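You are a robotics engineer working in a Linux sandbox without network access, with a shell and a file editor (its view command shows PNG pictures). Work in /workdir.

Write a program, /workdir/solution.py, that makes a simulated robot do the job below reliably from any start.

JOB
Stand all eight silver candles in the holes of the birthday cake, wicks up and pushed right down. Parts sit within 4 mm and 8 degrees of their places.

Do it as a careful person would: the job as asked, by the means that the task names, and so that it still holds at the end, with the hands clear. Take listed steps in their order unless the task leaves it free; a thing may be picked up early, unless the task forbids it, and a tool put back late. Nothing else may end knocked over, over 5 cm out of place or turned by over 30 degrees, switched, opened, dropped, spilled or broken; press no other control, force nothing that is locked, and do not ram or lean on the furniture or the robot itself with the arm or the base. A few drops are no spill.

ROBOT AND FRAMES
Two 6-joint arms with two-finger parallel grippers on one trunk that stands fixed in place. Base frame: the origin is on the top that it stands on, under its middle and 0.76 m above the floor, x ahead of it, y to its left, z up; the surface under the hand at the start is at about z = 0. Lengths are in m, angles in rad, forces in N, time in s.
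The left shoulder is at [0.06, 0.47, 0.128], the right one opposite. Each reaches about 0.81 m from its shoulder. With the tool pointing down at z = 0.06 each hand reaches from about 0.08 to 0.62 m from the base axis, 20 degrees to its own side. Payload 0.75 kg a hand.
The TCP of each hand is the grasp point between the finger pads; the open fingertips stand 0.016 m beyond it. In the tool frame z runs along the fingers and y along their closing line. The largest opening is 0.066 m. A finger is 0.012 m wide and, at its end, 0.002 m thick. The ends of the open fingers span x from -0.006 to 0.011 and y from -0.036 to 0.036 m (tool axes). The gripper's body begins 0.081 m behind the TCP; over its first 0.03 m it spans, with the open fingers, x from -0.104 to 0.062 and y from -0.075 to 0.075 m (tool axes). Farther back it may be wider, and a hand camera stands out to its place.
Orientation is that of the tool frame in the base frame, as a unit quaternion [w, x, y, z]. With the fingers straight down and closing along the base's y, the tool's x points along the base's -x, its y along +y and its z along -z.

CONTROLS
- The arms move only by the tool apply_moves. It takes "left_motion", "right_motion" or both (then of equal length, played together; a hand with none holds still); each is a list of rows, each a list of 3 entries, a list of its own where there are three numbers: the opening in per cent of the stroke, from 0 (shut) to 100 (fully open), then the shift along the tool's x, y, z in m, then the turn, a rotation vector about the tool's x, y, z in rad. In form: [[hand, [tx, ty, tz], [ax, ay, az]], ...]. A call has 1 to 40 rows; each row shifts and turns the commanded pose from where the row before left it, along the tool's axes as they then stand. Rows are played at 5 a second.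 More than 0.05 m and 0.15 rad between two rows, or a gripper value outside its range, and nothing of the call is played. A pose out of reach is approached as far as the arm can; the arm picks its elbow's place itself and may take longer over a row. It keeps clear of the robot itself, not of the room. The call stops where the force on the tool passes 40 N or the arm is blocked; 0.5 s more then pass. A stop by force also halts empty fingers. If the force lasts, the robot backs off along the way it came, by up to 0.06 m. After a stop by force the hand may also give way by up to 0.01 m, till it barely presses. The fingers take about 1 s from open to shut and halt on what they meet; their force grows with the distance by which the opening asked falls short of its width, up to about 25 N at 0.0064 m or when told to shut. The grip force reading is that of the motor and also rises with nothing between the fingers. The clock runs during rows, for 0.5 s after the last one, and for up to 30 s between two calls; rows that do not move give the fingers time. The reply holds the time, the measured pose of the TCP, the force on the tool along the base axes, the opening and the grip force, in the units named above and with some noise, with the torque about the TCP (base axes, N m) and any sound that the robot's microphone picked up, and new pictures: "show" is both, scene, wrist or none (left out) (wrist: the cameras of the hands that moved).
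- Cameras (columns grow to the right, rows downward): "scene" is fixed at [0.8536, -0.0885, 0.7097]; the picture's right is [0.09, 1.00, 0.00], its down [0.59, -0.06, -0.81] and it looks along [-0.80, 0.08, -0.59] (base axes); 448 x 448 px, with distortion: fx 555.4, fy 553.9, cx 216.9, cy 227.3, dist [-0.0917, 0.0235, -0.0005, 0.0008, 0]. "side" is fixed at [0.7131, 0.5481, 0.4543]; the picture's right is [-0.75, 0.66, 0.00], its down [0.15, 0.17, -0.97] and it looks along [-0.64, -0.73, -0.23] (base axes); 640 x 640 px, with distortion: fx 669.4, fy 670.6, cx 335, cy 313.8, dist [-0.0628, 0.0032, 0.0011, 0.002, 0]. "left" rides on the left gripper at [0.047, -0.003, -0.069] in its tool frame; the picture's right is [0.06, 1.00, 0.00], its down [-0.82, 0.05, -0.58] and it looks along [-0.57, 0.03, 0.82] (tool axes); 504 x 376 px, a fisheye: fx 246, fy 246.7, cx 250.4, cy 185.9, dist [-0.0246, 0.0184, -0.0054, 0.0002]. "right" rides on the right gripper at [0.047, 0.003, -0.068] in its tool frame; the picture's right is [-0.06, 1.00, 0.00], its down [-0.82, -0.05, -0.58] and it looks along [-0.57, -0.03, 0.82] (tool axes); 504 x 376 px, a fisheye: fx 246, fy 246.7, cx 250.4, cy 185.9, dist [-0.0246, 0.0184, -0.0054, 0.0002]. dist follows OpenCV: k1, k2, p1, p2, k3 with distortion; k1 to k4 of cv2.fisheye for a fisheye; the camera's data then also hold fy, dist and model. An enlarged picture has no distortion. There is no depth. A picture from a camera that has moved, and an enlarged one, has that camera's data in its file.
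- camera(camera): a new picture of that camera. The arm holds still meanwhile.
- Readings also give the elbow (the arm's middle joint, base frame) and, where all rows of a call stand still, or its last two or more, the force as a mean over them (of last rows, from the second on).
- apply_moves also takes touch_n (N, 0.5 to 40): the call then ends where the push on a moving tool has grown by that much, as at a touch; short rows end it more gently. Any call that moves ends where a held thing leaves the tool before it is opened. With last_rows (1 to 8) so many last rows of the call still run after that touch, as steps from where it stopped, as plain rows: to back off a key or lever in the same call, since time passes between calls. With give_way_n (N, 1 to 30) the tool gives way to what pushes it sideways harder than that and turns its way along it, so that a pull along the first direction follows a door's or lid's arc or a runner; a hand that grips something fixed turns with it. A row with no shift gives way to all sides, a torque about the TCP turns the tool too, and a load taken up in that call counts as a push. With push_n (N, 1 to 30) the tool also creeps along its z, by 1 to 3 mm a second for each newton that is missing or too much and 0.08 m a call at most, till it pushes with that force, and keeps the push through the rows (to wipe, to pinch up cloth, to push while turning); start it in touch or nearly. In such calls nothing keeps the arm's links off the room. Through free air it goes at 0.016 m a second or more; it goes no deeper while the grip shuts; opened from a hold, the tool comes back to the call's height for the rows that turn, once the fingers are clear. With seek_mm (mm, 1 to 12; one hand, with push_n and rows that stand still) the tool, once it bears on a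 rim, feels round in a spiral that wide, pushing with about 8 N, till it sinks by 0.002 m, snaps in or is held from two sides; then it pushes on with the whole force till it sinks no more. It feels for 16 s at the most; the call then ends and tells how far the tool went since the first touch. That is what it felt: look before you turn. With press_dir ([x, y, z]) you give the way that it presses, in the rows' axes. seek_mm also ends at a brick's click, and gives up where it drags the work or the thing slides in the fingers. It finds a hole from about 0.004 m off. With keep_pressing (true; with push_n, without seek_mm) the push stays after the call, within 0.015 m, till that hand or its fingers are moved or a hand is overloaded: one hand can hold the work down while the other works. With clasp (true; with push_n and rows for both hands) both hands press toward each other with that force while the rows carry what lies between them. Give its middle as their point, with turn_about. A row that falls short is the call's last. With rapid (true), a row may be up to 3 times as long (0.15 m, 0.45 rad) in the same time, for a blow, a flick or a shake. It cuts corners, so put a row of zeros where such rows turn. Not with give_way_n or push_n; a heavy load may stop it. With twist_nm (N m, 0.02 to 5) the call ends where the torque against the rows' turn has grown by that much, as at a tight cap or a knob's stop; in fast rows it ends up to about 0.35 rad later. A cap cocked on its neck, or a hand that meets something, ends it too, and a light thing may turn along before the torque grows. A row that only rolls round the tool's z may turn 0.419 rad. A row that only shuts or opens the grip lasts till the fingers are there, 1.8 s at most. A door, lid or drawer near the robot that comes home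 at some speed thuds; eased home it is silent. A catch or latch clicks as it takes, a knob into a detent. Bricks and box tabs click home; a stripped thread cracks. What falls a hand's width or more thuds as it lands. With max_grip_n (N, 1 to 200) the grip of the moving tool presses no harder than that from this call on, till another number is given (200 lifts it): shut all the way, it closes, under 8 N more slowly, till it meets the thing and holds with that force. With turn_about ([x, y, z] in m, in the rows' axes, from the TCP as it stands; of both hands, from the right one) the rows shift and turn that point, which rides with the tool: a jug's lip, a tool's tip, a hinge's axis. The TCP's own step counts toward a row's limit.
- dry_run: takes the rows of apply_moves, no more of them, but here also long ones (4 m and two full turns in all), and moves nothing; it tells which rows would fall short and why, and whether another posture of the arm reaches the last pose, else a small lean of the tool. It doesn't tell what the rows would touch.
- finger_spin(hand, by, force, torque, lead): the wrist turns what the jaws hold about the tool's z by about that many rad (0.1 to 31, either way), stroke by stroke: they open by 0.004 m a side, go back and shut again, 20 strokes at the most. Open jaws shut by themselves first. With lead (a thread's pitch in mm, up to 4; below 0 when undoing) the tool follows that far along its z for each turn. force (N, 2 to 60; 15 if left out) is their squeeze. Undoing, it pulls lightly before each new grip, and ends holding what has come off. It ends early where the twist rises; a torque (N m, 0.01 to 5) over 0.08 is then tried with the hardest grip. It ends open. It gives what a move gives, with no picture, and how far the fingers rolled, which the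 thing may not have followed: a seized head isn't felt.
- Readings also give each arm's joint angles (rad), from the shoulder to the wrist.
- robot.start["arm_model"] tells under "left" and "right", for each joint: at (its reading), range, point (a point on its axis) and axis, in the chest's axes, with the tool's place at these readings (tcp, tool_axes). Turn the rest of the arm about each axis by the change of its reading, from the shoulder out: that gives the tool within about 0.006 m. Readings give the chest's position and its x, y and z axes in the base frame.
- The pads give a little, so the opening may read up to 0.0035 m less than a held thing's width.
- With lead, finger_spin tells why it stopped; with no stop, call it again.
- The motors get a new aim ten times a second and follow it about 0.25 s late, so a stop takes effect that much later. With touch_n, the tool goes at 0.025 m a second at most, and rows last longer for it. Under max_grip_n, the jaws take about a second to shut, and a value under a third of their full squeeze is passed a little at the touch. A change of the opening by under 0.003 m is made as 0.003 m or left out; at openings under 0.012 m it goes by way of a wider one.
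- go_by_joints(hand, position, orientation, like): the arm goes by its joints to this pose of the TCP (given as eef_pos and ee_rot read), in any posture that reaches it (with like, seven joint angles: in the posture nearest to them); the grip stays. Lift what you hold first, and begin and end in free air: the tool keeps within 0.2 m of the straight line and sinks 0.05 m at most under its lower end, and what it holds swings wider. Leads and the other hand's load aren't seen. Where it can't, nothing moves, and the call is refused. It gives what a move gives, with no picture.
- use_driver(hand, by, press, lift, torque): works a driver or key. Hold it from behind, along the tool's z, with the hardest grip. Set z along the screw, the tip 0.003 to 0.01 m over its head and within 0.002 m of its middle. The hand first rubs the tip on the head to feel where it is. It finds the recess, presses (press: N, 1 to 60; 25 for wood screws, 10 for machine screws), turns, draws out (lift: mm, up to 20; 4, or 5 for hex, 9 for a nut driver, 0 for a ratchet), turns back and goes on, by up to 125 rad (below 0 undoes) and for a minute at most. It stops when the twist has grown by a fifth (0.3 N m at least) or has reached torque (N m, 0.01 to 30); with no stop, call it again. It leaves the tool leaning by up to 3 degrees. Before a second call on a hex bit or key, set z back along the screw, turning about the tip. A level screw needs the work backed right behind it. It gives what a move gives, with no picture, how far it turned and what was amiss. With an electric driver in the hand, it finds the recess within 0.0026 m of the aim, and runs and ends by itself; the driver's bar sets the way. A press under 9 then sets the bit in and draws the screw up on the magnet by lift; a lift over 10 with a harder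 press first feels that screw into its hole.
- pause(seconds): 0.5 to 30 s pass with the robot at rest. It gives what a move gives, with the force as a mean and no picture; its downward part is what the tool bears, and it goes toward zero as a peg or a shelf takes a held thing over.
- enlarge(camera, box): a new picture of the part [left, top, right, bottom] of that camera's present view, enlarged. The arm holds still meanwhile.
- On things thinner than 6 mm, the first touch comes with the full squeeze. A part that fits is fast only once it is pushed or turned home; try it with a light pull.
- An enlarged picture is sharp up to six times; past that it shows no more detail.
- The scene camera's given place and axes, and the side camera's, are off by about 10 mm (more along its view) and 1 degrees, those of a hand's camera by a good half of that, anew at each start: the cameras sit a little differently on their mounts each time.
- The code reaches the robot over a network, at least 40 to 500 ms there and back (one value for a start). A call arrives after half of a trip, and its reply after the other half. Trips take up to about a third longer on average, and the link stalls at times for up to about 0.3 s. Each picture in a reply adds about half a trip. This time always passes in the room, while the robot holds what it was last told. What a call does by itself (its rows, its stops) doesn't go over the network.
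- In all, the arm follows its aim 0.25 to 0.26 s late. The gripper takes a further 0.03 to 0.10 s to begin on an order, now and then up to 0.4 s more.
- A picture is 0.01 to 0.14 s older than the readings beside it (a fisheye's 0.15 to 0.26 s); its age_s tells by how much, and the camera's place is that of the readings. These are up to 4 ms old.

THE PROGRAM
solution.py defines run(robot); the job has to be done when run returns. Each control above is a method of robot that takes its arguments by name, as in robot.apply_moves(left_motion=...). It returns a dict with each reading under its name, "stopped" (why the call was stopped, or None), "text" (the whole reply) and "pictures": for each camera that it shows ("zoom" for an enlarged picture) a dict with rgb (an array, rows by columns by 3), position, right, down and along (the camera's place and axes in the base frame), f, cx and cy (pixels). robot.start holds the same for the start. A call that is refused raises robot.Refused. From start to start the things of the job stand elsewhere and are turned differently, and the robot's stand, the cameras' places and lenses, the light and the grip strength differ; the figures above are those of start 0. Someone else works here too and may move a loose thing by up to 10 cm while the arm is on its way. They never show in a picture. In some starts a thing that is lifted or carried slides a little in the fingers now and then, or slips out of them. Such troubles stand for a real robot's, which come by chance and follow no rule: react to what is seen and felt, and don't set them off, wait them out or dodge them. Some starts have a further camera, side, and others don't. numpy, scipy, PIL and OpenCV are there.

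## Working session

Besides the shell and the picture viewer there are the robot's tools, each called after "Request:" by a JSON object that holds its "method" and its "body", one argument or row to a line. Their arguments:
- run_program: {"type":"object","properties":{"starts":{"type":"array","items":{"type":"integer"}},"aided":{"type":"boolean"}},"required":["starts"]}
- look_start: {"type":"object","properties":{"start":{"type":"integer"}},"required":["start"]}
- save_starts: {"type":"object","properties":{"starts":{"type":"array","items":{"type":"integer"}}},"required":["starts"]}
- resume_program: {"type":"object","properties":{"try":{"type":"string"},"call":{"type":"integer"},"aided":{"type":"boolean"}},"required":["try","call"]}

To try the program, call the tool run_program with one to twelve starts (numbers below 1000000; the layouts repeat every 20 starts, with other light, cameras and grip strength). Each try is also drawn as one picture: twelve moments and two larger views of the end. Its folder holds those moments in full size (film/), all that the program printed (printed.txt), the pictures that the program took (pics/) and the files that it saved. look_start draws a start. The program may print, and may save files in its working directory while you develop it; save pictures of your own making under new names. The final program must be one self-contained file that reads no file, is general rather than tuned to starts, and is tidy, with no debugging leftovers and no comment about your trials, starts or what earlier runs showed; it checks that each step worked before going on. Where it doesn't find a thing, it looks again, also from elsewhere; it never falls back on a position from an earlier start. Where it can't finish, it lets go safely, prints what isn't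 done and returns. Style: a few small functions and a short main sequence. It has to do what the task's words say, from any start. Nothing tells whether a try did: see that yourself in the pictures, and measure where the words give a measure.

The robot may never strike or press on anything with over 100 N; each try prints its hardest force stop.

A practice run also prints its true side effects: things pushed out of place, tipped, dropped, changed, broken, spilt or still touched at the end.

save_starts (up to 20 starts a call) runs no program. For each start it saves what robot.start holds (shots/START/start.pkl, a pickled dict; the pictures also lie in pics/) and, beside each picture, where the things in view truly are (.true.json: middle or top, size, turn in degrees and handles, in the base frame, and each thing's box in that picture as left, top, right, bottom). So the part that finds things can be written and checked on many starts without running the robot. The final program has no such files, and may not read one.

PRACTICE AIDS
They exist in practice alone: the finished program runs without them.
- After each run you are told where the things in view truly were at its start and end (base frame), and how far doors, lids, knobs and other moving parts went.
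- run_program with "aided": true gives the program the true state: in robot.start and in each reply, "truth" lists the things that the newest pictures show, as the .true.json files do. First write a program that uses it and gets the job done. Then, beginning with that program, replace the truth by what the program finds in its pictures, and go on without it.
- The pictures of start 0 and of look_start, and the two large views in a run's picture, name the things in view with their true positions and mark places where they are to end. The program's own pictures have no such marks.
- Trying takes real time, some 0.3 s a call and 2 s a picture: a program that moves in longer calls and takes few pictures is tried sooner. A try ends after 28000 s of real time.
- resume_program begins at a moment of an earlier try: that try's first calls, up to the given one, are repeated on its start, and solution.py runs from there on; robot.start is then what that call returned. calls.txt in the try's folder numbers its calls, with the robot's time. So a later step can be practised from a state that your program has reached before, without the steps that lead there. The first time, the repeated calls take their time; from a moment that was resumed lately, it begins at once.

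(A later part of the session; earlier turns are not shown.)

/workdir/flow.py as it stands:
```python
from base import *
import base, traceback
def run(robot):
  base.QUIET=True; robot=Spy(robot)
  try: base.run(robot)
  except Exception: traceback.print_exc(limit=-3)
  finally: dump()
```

Request:
{"method": "run_program", "body": {
  "starts": [42,43,44,45,46,60]
}}

```text
start 42: the program ran to its end; ended at 1095 s after 608 calls; force stops 0; side effects: none; picture: runs/044_start42/film.png
truly, at the start (base frame, m): silver birthday candle middle [0.201, 0.115, 0.072], turned -170.0 degrees; silver birthday candle middle [0.208, 0.073, 0.072], turned -170.0 degrees; silver birthday candle middle [0.216, 0.032, 0.072], turned -170.0 degrees; silver birthday candle middle [0.223, -0.01, 0.072], turned -170.0 degrees; silver birthday candle middle [0.23, -0.051, 0.072], turned -170.0 degrees; silver birthday candle middle [0.237, -0.092, 0.072], turned -170.0 degrees; silver birthday candle middle [0.244, -0.134, 0.072], turned -170.0 degrees; silver birthday candle middle [0.251, -0.175, 0.072], turned -170.0 degrees; pearl cake pick middle [0.496, -0.138, 0.242], turned -90.0 degrees; chocolate birthday cake middle [0.47, -0.07, 0.157], turned 0.0 degrees; pearl cake pick middle [0.496, 0.01, 0.237], turned 90.0 degrees; greeting card middle [0.501, 0.52, 0.074], turned -85.0 degrees; black mobile phone middle [0.29, 0.44, 0.005], turned -80.0 degrees; pearl cake pick middle [0.561, -0.066, 0.252], turned 0.0 degrees; phone side button middle [0.324, 0.408, 0.005], slid to -0.0 (shut 0.0, open 0.001); wooden candle block middle [0.226, -0.03, 0.016], turned -80.0 degrees
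truly, at the end (base frame, m): silver birthday candle middle [0.397, -0.107, 0.229], turned 113.0 degrees; silver birthday candle middle [0.396, -0.038, 0.229], turned 155.0 degrees; silver birthday candle middle [0.429, -0.14, 0.229], turned 169.0 degrees; silver birthday candle middle [0.428, -0.072, 0.229], turned -176.0 degrees; silver birthday candle middle [0.426, -0.004, 0.229], turned -165.0 degrees; silver birthday candle middle [0.471, -0.152, 0.229], turned -177.0 degrees; silver birthday candle middle [0.469, 0.009, 0.229], turned -153.0 degrees; silver birthday candle middle [0.519, -0.139, 0.229], turned -164.0 degrees; pearl cake pick middle [0.506, -0.138, 0.241], turned -78.0 degrees; chocolate birthday cake middle [0.468, -0.072, 0.157], turned 1.0 degrees; lighter safety slide middle [0.285, -0.28, 0.011], slid to -0.0 (shut 0.0, open 0.008); red candle lighter middle [0.305, -0.304, 0.011], turned 20.0 degrees; pearl cake pick middle [0.559, -0.073, 0.252], turned -11.0 degrees; lighter trigger middle [0.289, -0.314, 0.011], slid to -0.0 (shut 0.0, open 0.007); pearl cake pick middle [0.48, 0.008, 0.236], turned 102.0 degrees; phone side button middle [0.324, 0.408, 0.005], slid to -0.0 (shut 0.0, open 0.001)
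truly, parts that move: phone side button slides from 0 (shut) to 1 (open) mm: -0 at the start, -0 to -0 on the way, -0 at the end; lighter trigger slides from 0 (shut) to 7 (open) mm: -0 at the start, -0 to -0 on the way, -0 at the end; camera shutter button slides from 0 (shut) to 2 (open) mm: -0 at the start, -0 to -0 on the way, -0 at the end; camera power button slides from 0 (shut) to 2 (open) mm: -0 at the start, -0 to -0 on the way, -0 at the end; lighter safety slide slides from 0 (shut) to 8 (open) mm: -0 at the start, -0 to -0 on the way, -0 at the end; blue flip cap turns from 0 (shut) to 170 (open) degrees: 170 at the start, 170 to 170 on the way, 170 at the end; camera battery flap turns from 0 (shut) to 110 (open) degrees: 0 at the start, 0 to 0 on the way, 0 at the end; candle box lid turns from 0 (shut) to 170 (open) degrees: -0 at the start, -0 to -0 on the way, -0 at the end

start 43: the program ran to its end; ended at 1170 s after 597 calls; force stops 0; side effects: none; picture: runs/044_start43/film.png
truly, at the start (base frame, m): silver birthday candle middle [0.235, 0.159, 0.072], turned -179.0 degrees; silver birthday candle middle [0.236, 0.117, 0.072], turned -179.0 degrees; silver birthday candle middle [0.236, 0.075, 0.072], turned -179.0 degrees; silver birthday candle middle [0.237, 0.033, 0.072], turned -179.0 degrees; silver birthday candle middle [0.238, -0.009, 0.072], turned -179.0 degrees; silver birthday candle middle [0.238, -0.051, 0.072], turned -179.0 degrees; silver birthday candle middle [0.239, -0.093, 0.072], turned -179.0 degrees; silver birthday candle middle [0.239, -0.135, 0.072], turned -179.0 degrees; pearl cake pick middle [0.496, -0.138, 0.242], turned -90.0 degrees; pearl cake pick middle [0.496, 0.01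, 0.237], turned 90.0 degrees; chocolate birthday cake middle [0.47, -0.07, 0.157], turned 0.0 degrees; pearl cake pick middle [0.561, -0.066, 0.252], turned 0.0 degrees; glass cake stand middle [0.47, -0.07, 0.053], turned 180.0 degrees; wooden candle block middle [0.237, 0.012, 0.016], turned -89.0 degrees; lighter safety slide middle [0.285, -0.28, 0.011], slid to -0.0 (shut 0.0, open 0.008); red candle lighter middle [0.305, -0.304, 0.011], turned 20.0 degrees
truly, at the end (base frame, m): silver birthday candle middle [0.396, -0.105, 0.229], turned 149.0 degrees; silver birthday candle middle [0.397, -0.036, 0.229], turned 153.0 degrees; silver birthday candle middle [0.429, -0.14, 0.229], turned 142.0 degrees; silver birthday candle middle [0.429, -0.072, 0.229], turned 171.0 degrees; silver birthday candle middle [0.428, -0.004, 0.229], turned 179.0 degrees; silver birthday candle middle [0.471, -0.151, 0.229], turned 173.0 degrees; silver birthday candle middle [0.47, 0.009, 0.229], turned -144.0 degrees; silver birthday candle middle [0.519, -0.139, 0.229], turned -176.0 degrees; pearl cake pick middle [0.507, -0.137, 0.241], turned -78.0 degrees; chocolate birthday cake middle [0.469, -0.071, 0.157], turned 1.0 degrees; lighter safety slide middle [0.285, -0.28, 0.011], slid to -0.0 (shut 0.0, open 0.008); pearl cake pick middle [0.482, 0.009, 0.236], turned 102.0 degrees; pearl cake pick middle [0.56, -0.073, 0.252], turned -11.0 degrees; red candle lighter middle [0.305, -0.304, 0.011], turned 20.0 degrees; lighter trigger middle [0.289, -0.314, 0.011], slid to -0.0 (shut 0.0, open 0.007); greeting card middle [0.501, 0.52, 0.074], turned -85.0 degrees
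truly, parts that move: lighter safety slide slides from 0 (shut) to 8 (open) mm: -0 at the start, -0 to -0 on the way, -0 at the end; lighter trigger slides from 0 (shut) to 7 (open) mm: -0 at the start, -0 to -0 on the way, -0 at the end; phone side button slides from 0 (shut) to 1 (open) mm: -0 at the start, -0 to -0 on the way, -0 at the end; camera shutter button slides from 0 (shut) to 2 (open) mm: -0 at the start, -0 to -0 on the way, -0 at the end; camera battery flap turns from 0 (shut) to 110 (open) degrees: 0 at the start, 0 to 0 on the way, 0 at the end; camera power button slides from 0 (shut) to 2 (open) mm: -0 at the start, -0 to -0 on the way, -0 at the end; blue flip cap turns from 0 (shut) to 170 (open) degrees: 170 at the start, 170 to 170 on the way, 170 at the end; candle box lid turns from 0 (shut) to 170 (open) degrees: -0 at the start, -0 to -0 on the way, -0 at the end

start 44: the program ran to its end; ended at 1142 s after 626 calls; force stops 0; side effects: none; picture: runs/044_start44/film.png
truly, at the start (base frame, m): silver birthday candle middle [0.246, 0.092, 0.072], turned 172.0 degrees; silver birthday candle middle [0.24, 0.051, 0.072], turned 172.0 degrees; silver birthday candle middle [0.233, 0.009, 0.072], turned 172.0 degrees; silver birthday candle middle [0.227, -0.032, 0.072], turned 172.0 degrees; silver birthday candle middle [0.221, -0.074, 0.072], turned 172.0 degrees; silver birthday candle middle [0.215, -0.116, 0.072], turned 172.0 degrees; silver birthday candle middle [0.209, -0.157, 0.072], turned 172.0 degrees; silver birthday candle middle [0.202, -0.199, 0.072], turned 172.0 degrees; pearl cake pick middle [0.496, -0.238, 0.242], turned -90.0 degrees; pearl cake pick middle [0.496, -0.09, 0.237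], turned 90.0 degrees; chocolate birthday cake middle [0.47, -0.17, 0.157], turned 0.0 degrees; pearl cake pick middle [0.561, -0.166, 0.252], turned 0.0 degrees; greeting card middle [0.501, 0.42, 0.074], turned -85.0 degrees; glass cake stand middle [0.47, -0.17, 0.053], turned 180.0 degrees; black mobile phone middle [0.29, 0.34, 0.005], turned -80.0 degrees; wooden candle block middle [0.224, -0.053, 0.016], turned -98.0 degrees
truly, at the end (base frame, m): silver birthday candle middle [0.4, -0.204, 0.229], turned 148.0 degrees; silver birthday candle middle [0.397, -0.136, 0.229], turned 153.0 degrees; silver birthday candle middle [0.429, -0.239, 0.229], turned 129.0 degrees; silver birthday candle middle [0.429, -0.171, 0.229], turned 168.0 degrees; silver birthday candle middle [0.43, -0.103, 0.229], turned 176.0 degrees; silver birthday candle middle [0.471, -0.251, 0.229], turned 161.0 degrees; silver birthday candle middle [0.471, -0.092, 0.229], turned 176.0 degrees; silver birthday candle middle [0.519, -0.24, 0.229], turned -149.0 degrees; pearl cake pick middle [0.506, -0.238, 0.241], turned -79.0 degrees; chocolate birthday cake middle [0.469, -0.171, 0.157], turned 0.0 degrees; pearl cake pick middle [0.508, -0.092, 0.236], turned 78.0 degrees; pearl cake pick middle [0.56, -0.174, 0.252], turned -12.0 degrees; greeting card middle [0.501, 0.42, 0.074], turned -85.0 degrees; glass cake stand middle [0.47, -0.171, 0.053], turned 180.0 degrees; black mobile phone middle [0.29, 0.34, 0.005], turned -80.0 degrees; lighter safety slide middle [0.285, -0.38, 0.011], slid to -0.0 (shut 0.0, open 0.008)
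truly, parts that move: phone side button slides from 0 (shut) to 1 (open) mm: -0 at the start, -0 to -0 on the way, -0 at the end; lighter safety slide slides from 0 (shut) to 8 (open) mm: -0 at the start, -0 to -0 on the way, -0 at the end; candle box lid turns from 0 (shut) to 170 (open) degrees: -0 at the start, -0 to -0 on the way, -0 at the end; lighter trigger slides from 0 (shut) to 7 (open) mm: -0 at the start, -0 to -0 on the way, -0 at the end; camera shutter button slides from 0 (shut) to 2 (open) mm: -0 at the start, -0 to -0 on the way, -0 at the end; camera power button slides from 0 (shut) to 2 (open) mm: -0 at the start, -0 to -0 on the way, -0 at the end
Trouble: a candle does not show in its hole
Not done: 1 of the 8 candles are not known to stand right down in the cake.

start 45: the program ran to its end; ended at 1180 s after 583 calls; force stops 0; side effects: none; picture: runs/044_start45/film.png
truly, at the start (base frame, m): silver birthday candle middle [0.137, 0.081, 0.072], turned -161.0 degrees; silver birthday candle middle [0.151, 0.042, 0.072], turned -161.0 degrees; silver birthday candle middle [0.165, 0.002, 0.072], turned -161.0 degrees; silver birthday candle middle [0.179, -0.037, 0.072], turned -161.0 degrees; silver birthday candle middle [0.193, -0.077, 0.072], turned -161.0 degrees; silver birthday candle middle [0.207, -0.117, 0.072], turned -161.0 degrees; silver birthday candle middle [0.221, -0.156, 0.072], turned -161.0 degrees; silver birthday candle middle [0.235, -0.196, 0.072], turned -161.0 degrees; pearl cake pick middle [0.496, -0.138, 0.242], turned -90.0 degrees; chocolate birthday cake middle [0.47, -0.07, 0.157], turned 0.0 degrees; greeting card middle [0.501, 0.52, 0.074], turned -85.0 degrees; pearl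 cake pick middle [0.496, 0.01, 0.237], turned 90.0 degrees; black mobile phone middle [0.29, 0.44, 0.005], turned -80.0 degrees; phone side button middle [0.324, 0.408, 0.005], slid to -0.0 (shut 0.0, open 0.001); pearl cake pick middle [0.561, -0.066, 0.252], turned 0.0 degrees; wooden candle block middle [0.186, -0.057, 0.016], turned -71.0 degrees
truly, at the end (base frame, m): silver birthday candle middle [0.398, -0.105, 0.229], turned 80.0 degrees; silver birthday candle middle [0.398, -0.036, 0.229], turned 95.0 degrees; silver birthday candle middle [0.43, -0.139, 0.229], turned 170.0 degrees; silver birthday candle middle [0.43, -0.071, 0.229], turned -177.0 degrees; silver birthday candle middle [0.43, -0.002, 0.229], turned -168.0 degrees; silver birthday candle middle [0.471, -0.151, 0.229], turned -171.0 degrees; silver birthday candle middle [0.472, 0.009, 0.229], turned -174.0 degrees; silver birthday candle middle [0.519, -0.139, 0.229], turned -178.0 degrees; pearl cake pick middle [0.507, -0.138, 0.241], turned -79.0 degrees; chocolate birthday cake middle [0.47, -0.071, 0.157], turned 0.0 degrees; lighter safety slide middle [0.285, -0.28, 0.011], slid to -0.0 (shut 0.0, open 0.008); red candle lighter middle [0.305, -0.304, 0.011], turned 20.0 degrees; lighter trigger middle [0.289, -0.314, 0.011], slid to -0.0 (shut 0.0, open 0.007); pearl cake pick middle [0.561, -0.071, 0.252], turned -7.0 degrees; greeting card middle [0.501, 0.52, 0.074], turned -85.0 degrees; black mobile phone middle [0.29, 0.44, 0.005], turned -80.0 degrees
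truly, parts that move: phone side button slides from 0 (shut) to 1 (open) mm: -0 at the start, -0 to -0 on the way, -0 at the end; lighter safety slide slides from 0 (shut) to 8 (open) mm: -0 at the start, -0 to -0 on the way, -0 at the end; lighter trigger slides from 0 (shut) to 7 (open) mm: -0 at the start, -0 to -0 on the way, -0 at the end; camera shutter button slides from 0 (shut) to 2 (open) mm: -0 at the start, -0 to -0 on the way, -0 at the end; camera battery flap turns from 0 (shut) to 110 (open) degrees: 0 at the start, 0 to 0 on the way, 0 at the end; camera power button slides from 0 (shut) to 2 (open) mm: -0 at the start, -0 to -0 on the way, -0 at the end; candle box lid turns from 0 (shut) to 170 (open) degrees: -0 at the start, -0 to -0 on the way, -0 at the end

start 46: the program ran to its end; ended at 981 s after 566 calls; force stops 0; side effects: none; picture: runs/044_start46/film.png
truly, at the start (base frame, m): silver birthday candle middle [0.219, 0.155, 0.072], turned -175.0 degrees; silver birthday candle middle [0.222, 0.113, 0.072], turned -175.0 degrees; silver birthday candle middle [0.225, 0.071, 0.072], turned -175.0 degrees; silver birthday candle middle [0.229, 0.029, 0.072], turned -175.0 degrees; silver birthday candle middle [0.232, -0.013, 0.072], turned -175.0 degrees; silver birthday candle middle [0.235, -0.055, 0.072], turned -175.0 degrees; silver birthday candle middle [0.239, -0.097, 0.072], turned -175.0 degrees; silver birthday candle middle [0.242, -0.138, 0.072], turned -175.0 degrees; blue flip cap middle [0.172, -0.621, 0.197], turned to 170.0 degrees (shut 0.0, open 170.0); camera power button middle [0.242, -0.448, 0.06], slid to -0.0 (shut 0.0, open 0.002); blue shaker lid middle [0.124, -0.629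, 0.179], turned 180.0 degrees; camera shutter button middle [0.218, -0.441, 0.06], slid to -0.0 (shut 0.0, open 0.002); pearl cake pick middle [0.496, 0.011, 0.237], turned 90.0 degrees; black compact camera middle [0.25, -0.45, 0.03], turned -15.0 degrees; camera battery flap middle [0.2, -0.437, 0.029], turned to 0.0 degrees (shut 0.0, open 110.0); camera wrist strap middle [0.359, -0.472, 0.002]
truly, at the end (base frame, m): silver birthday candle middle [0.397, -0.106, 0.229], turned 151.0 degrees; silver birthday candle middle [0.398, -0.035, 0.229], turned 154.0 degrees; silver birthday candle middle [0.43, -0.139, 0.229], turned 153.0 degrees; silver birthday candle middle [0.429, -0.07, 0.229], turned -163.0 degrees; silver birthday candle middle [0.43, -0.002, 0.229], turned 180.0 degrees; silver birthday candle middle [0.472, -0.15, 0.229], turned -179.0 degrees; silver birthday candle middle [0.472, 0.01, 0.229], turned 179.0 degrees; silver birthday candle middle [0.52, -0.138, 0.229], turned -165.0 degrees; pearl cake pick middle [0.507, -0.137, 0.241], turned -78.0 degrees; chocolate birthday cake middle [0.47, -0.07, 0.157], turned 0.0 degrees; lighter safety slide middle [0.285, -0.28, 0.011], slid to -0.0 (shut 0.0, open 0.008); red candle lighter middle [0.305, -0.304, 0.011], turned 20.0 degrees; lighter trigger middle [0.29, -0.313, 0.011], slid to -0.0 (shut 0.0, open 0.007); pearl cake pick middle [0.561, -0.07, 0.252], turned -7.0 degrees; greeting card middle [0.501, 0.52, 0.074], turned -85.0 degrees; black mobile phone middle [0.29, 0.44, 0.005], turned -80.0 degrees
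truly, parts that move: blue flip cap turns from 0 (shut) to 170 (open) degrees: 170 at the start, 170 to 170 on the way, 170 at the end; camera power button slides from 0 (shut) to 2 (open) mm: -0 at the start, -0 to -0 on the way, -0 at the end; camera shutter button slides from 0 (shut) to 2 (open) mm: -0 at the start, -0 to -0 on the way, -0 at the end; camera battery flap turns from 0 (shut) to 110 (open) degrees: 0 at the start, 0 to 0 on the way, 0 at the end; lighter safety slide slides from 0 (shut) to 8 (open) mm: -0 at the start, -0 to -0 on the way, -0 at the end; lighter trigger slides from 0 (shut) to 7 (open) mm: -0 at the start, -0 to -0 on the way, -0 at the end; phone side button slides from 0 (shut) to 1 (open) mm: -0 at the start, -0 to -0 on the way, -0 at the end; candle box lid turns from 0 (shut) to 170 (open) degrees: -0 at the start, -0 to -0 on the way, -0 at the end

start 60: the program ran to its end; ended at 983 s after 562 calls; force stops 0; side effects: none; picture: runs/044_start60/film.png
truly, at the start (base frame, m): silver birthday candle middle [0.203, 0.124, 0.072], turned 179.0 degrees; silver birthday candle middle [0.202, 0.082, 0.072], turned 179.0 degrees; silver birthday candle middle [0.202, 0.04, 0.072], turned 179.0 degrees; silver birthday candle middle [0.201, -0.002, 0.072], turned 179.0 degrees; silver birthday candle middle [0.2, -0.044, 0.072], turned 179.0 degrees; silver birthday candle middle [0.199, -0.086, 0.072], turned 179.0 degrees; silver birthday candle middle [0.199, -0.128, 0.072], turned 179.0 degrees; silver birthday candle middle [0.198, -0.17, 0.072], turned 179.0 degrees; blue flip cap middle [0.172, -0.621, 0.197], turned to 170.0 degrees (shut 0.0, open 170.0); camera power button middle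 [0.242, -0.448, 0.06], slid to -0.0 (shut 0.0, open 0.002); camera shutter button middle [0.218, -0.441, 0.06], slid to -0.0 (shut 0.0, open 0.002); blue shaker lid middle [0.124, -0.629, 0.179], turned 180.0 degrees; camera lens middle [0.262, -0.459, 0.029], slid to 0.0 (shut 0.0, open 0.018); black compact camera middle [0.25, -0.45, 0.03], turned -15.0 degrees; greeting card middle [0.501, 0.52, 0.074], turned -85.0 degrees; black mobile phone middle [0.29, 0.44, 0.005], turned -80.0 degrees
truly, at the end (base frame, m): silver birthday candle middle [0.398, -0.106, 0.229], turned 135.0 degrees; silver birthday candle middle [0.398, -0.035, 0.229], turned 147.0 degrees; silver birthday candle middle [0.43, -0.138, 0.229], turned 154.0 degrees; silver birthday candle middle [0.43, -0.071, 0.229], turned 167.0 degrees; silver birthday candle middle [0.429, -0.003, 0.229], turned 180.0 degrees; silver birthday candle middle [0.471, -0.15, 0.229], turned 174.0 degrees; silver birthday candle middle [0.471, 0.009, 0.229], turned 173.0 degrees; silver birthday candle middle [0.52, -0.138, 0.229], turned 166.0 degrees; pearl cake pick middle [0.507, -0.137, 0.241], turned -78.0 degrees; chocolate birthday cake middle [0.47, -0.07, 0.157], turned 0.0 degrees; lighter safety slide middle [0.285, -0.28, 0.011], slid to -0.0 (shut 0.0, open 0.008); pearl cake pick middle [0.56, -0.073, 0.252], turned -11.0 degrees; red candle lighter middle [0.305, -0.304, 0.011], turned 20.0 degrees; lighter trigger middle [0.29, -0.313, 0.011], slid to -0.0 (shut 0.0, open 0.007); greeting card middle [0.501, 0.52, 0.074], turned -85.0 degrees; phone side button middle [0.324, 0.408, 0.005], slid to -0.0 (shut 0.0, open 0.001)
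truly, parts that move: blue flip cap turns from 0 (shut) to 170 (open) degrees: 170 at the start, 170 to 170 on the way, 170 at the end; camera power button slides from 0 (shut) to 2 (open) mm: -0 at the start, -0 to -0 on the way, -0 at the end; camera shutter button slides from 0 (shut) to 2 (open) mm: -0 at the start, -0 to -0 on the way, -0 at the end; camera lens slides from 0 (shut) to 18 (open) mm: 0 at the start, 0 to 0 on the way, 0 at the end; lighter trigger slides from 0 (shut) to 7 (open) mm: -0 at the start, -0 to -0 on the way, -0 at the end; phone side button slides from 0 (shut) to 1 (open) mm: -0 at the start, -0 to -0 on the way, -0 at the end; lighter safety slide slides from 0 (shut) to 8 (open) mm: -0 at the start, -0 to -0 on the way, -0 at the end; camera battery flap turns from 0 (shut) to 110 (open) degrees: 0 at the start, 0 to 0 on the way, 0 at the end
```

```bash
cd /workdir && python rep.py 044
```

```text
044_start42: | H LOST-right(1.2) D 2.0/0.7 | G LOST-right(3.4) D 2.1/0.3 sunk2.6@4 MISSED LOST-right(4.6) D 2.1/0.4 | F D 3.6/0.6 | E D 4.1/0.7 | D D 2.9/0.8 | C D 3.0/1.1 | B D 1.9/1.0 | A slide15(0.61) D 3.4/1.2
044_start43: | H LOST-right(2.1) D 3.2/0.6 | G D 3.1/0.7 sunk1.4@4 | F LOST-right(2.7) D 3.5/0.7 | E D LOST-right(4.6) 2.7/1.0 | D D 2.8/1.0 | C D -0.2/2.3 MISSED D 2.6/1.0 | B D 4.0/0.5 | A D 2.0/1.3
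044_start44: | H LOST-right(3.7) D D 2.5/0.2 | G LOST-right(4.1) D 3.7/0.7 | F LOST-right(4.9) D 2.4/0.1 STAND-3.0(0.61) STAND-2.0(0.56) TROUBLE(a candle does not show in its hole) | E D D 2.4/0.8 | D D 2.8/0.5 sunk1.4@7 | C D 2.6/0.9 | B D 3.0/0.6 | A D 3.8/0.7 STAND-4.2(0.84)
044_start45: misfit1.6 | H LOST-right(3.4) D D 2.8/0.7 STAND0.0(0.88) | G LOST-right(4.2) D 3.6/0.8 | F D 1.8/0.5 | E D 3.2/1.0 | D D 2.1/0.8 | C D 2.9/0.8 | B D 2.5/1.1 | A D 3.7/1.2
044_start46: | H LOST-right(2.0) D 2.9/0.5 | G LOST-right(1.2) D 2.1/0.7 sunk1.5@6 | F D 2.7/0.3 | E D 2.3/0.9 | D slide6(0.86) slide6(0.91) D 2.8/1.5 sunk1.4@6 | C D 2.9/0.8 | B D 3.1/1.0 | A D 3.0/1.2
044_start60: | H LOST-right(1.9) D 4.0/0.9 | G D 1.5/1.0 | F D 3.1/0.4 | E D 1.8/1.0 | D D 2.3/0.9 | C D 2.5/1.0 | B D 2.5/0.8 | A D 3.8/0.8
```

```bash
cd /workdir && ls && wc -l s1.py s2.py s3.py s4.py base.py flow.py solution.py
```

```text
__pycache__
an1.py
an1_0.pkl
an1_12.pkl
an1_9.pkl
an2.py
ba0.py
ba1.py
ba2.py
ba3.py
ba4.pkl
ba4.py
bak
bak2
base.py
cake.py
clear.py
core.py
dev.py
dev2.py
fake.py
flow.py
flow_H.py
flow_full.py
flow_plain.py
flow_run.py
kin.py
ld.py
lg.py
lib.py
mont.py
pearls.txt
pics
plog.py
plot.py
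rebuild.py
rep.py
runs
s1.py
s2.py
s2_old.py
s3.py
s3_old.py
s4.py
s4_old.py
shots
solution.py
start0
t1.py
t10.py
t11.py
t12.py
t13.py
t14.py
t15.py
t16.py
t17.py
t18.py
t19.py
t2.py
t20.py
t21.py
t22.py
t23.py
t24.py
t25.py
t26.py
t27.py
t28.py
t29.py
t3.py
t30.py
t31.py
t32.py
t33.py
t34.py
t35.py
t36.py
t37.py
t4.py
t5.py
t6.py
t7.py
t8.py
t9.py
tplan.py
vis.py
viz
  306 s1.py
  187 s2.py
  125 s3.py
  340 s4.py
   33 base.py
    7 flow.py
    3 solution.py
 1001 total
```

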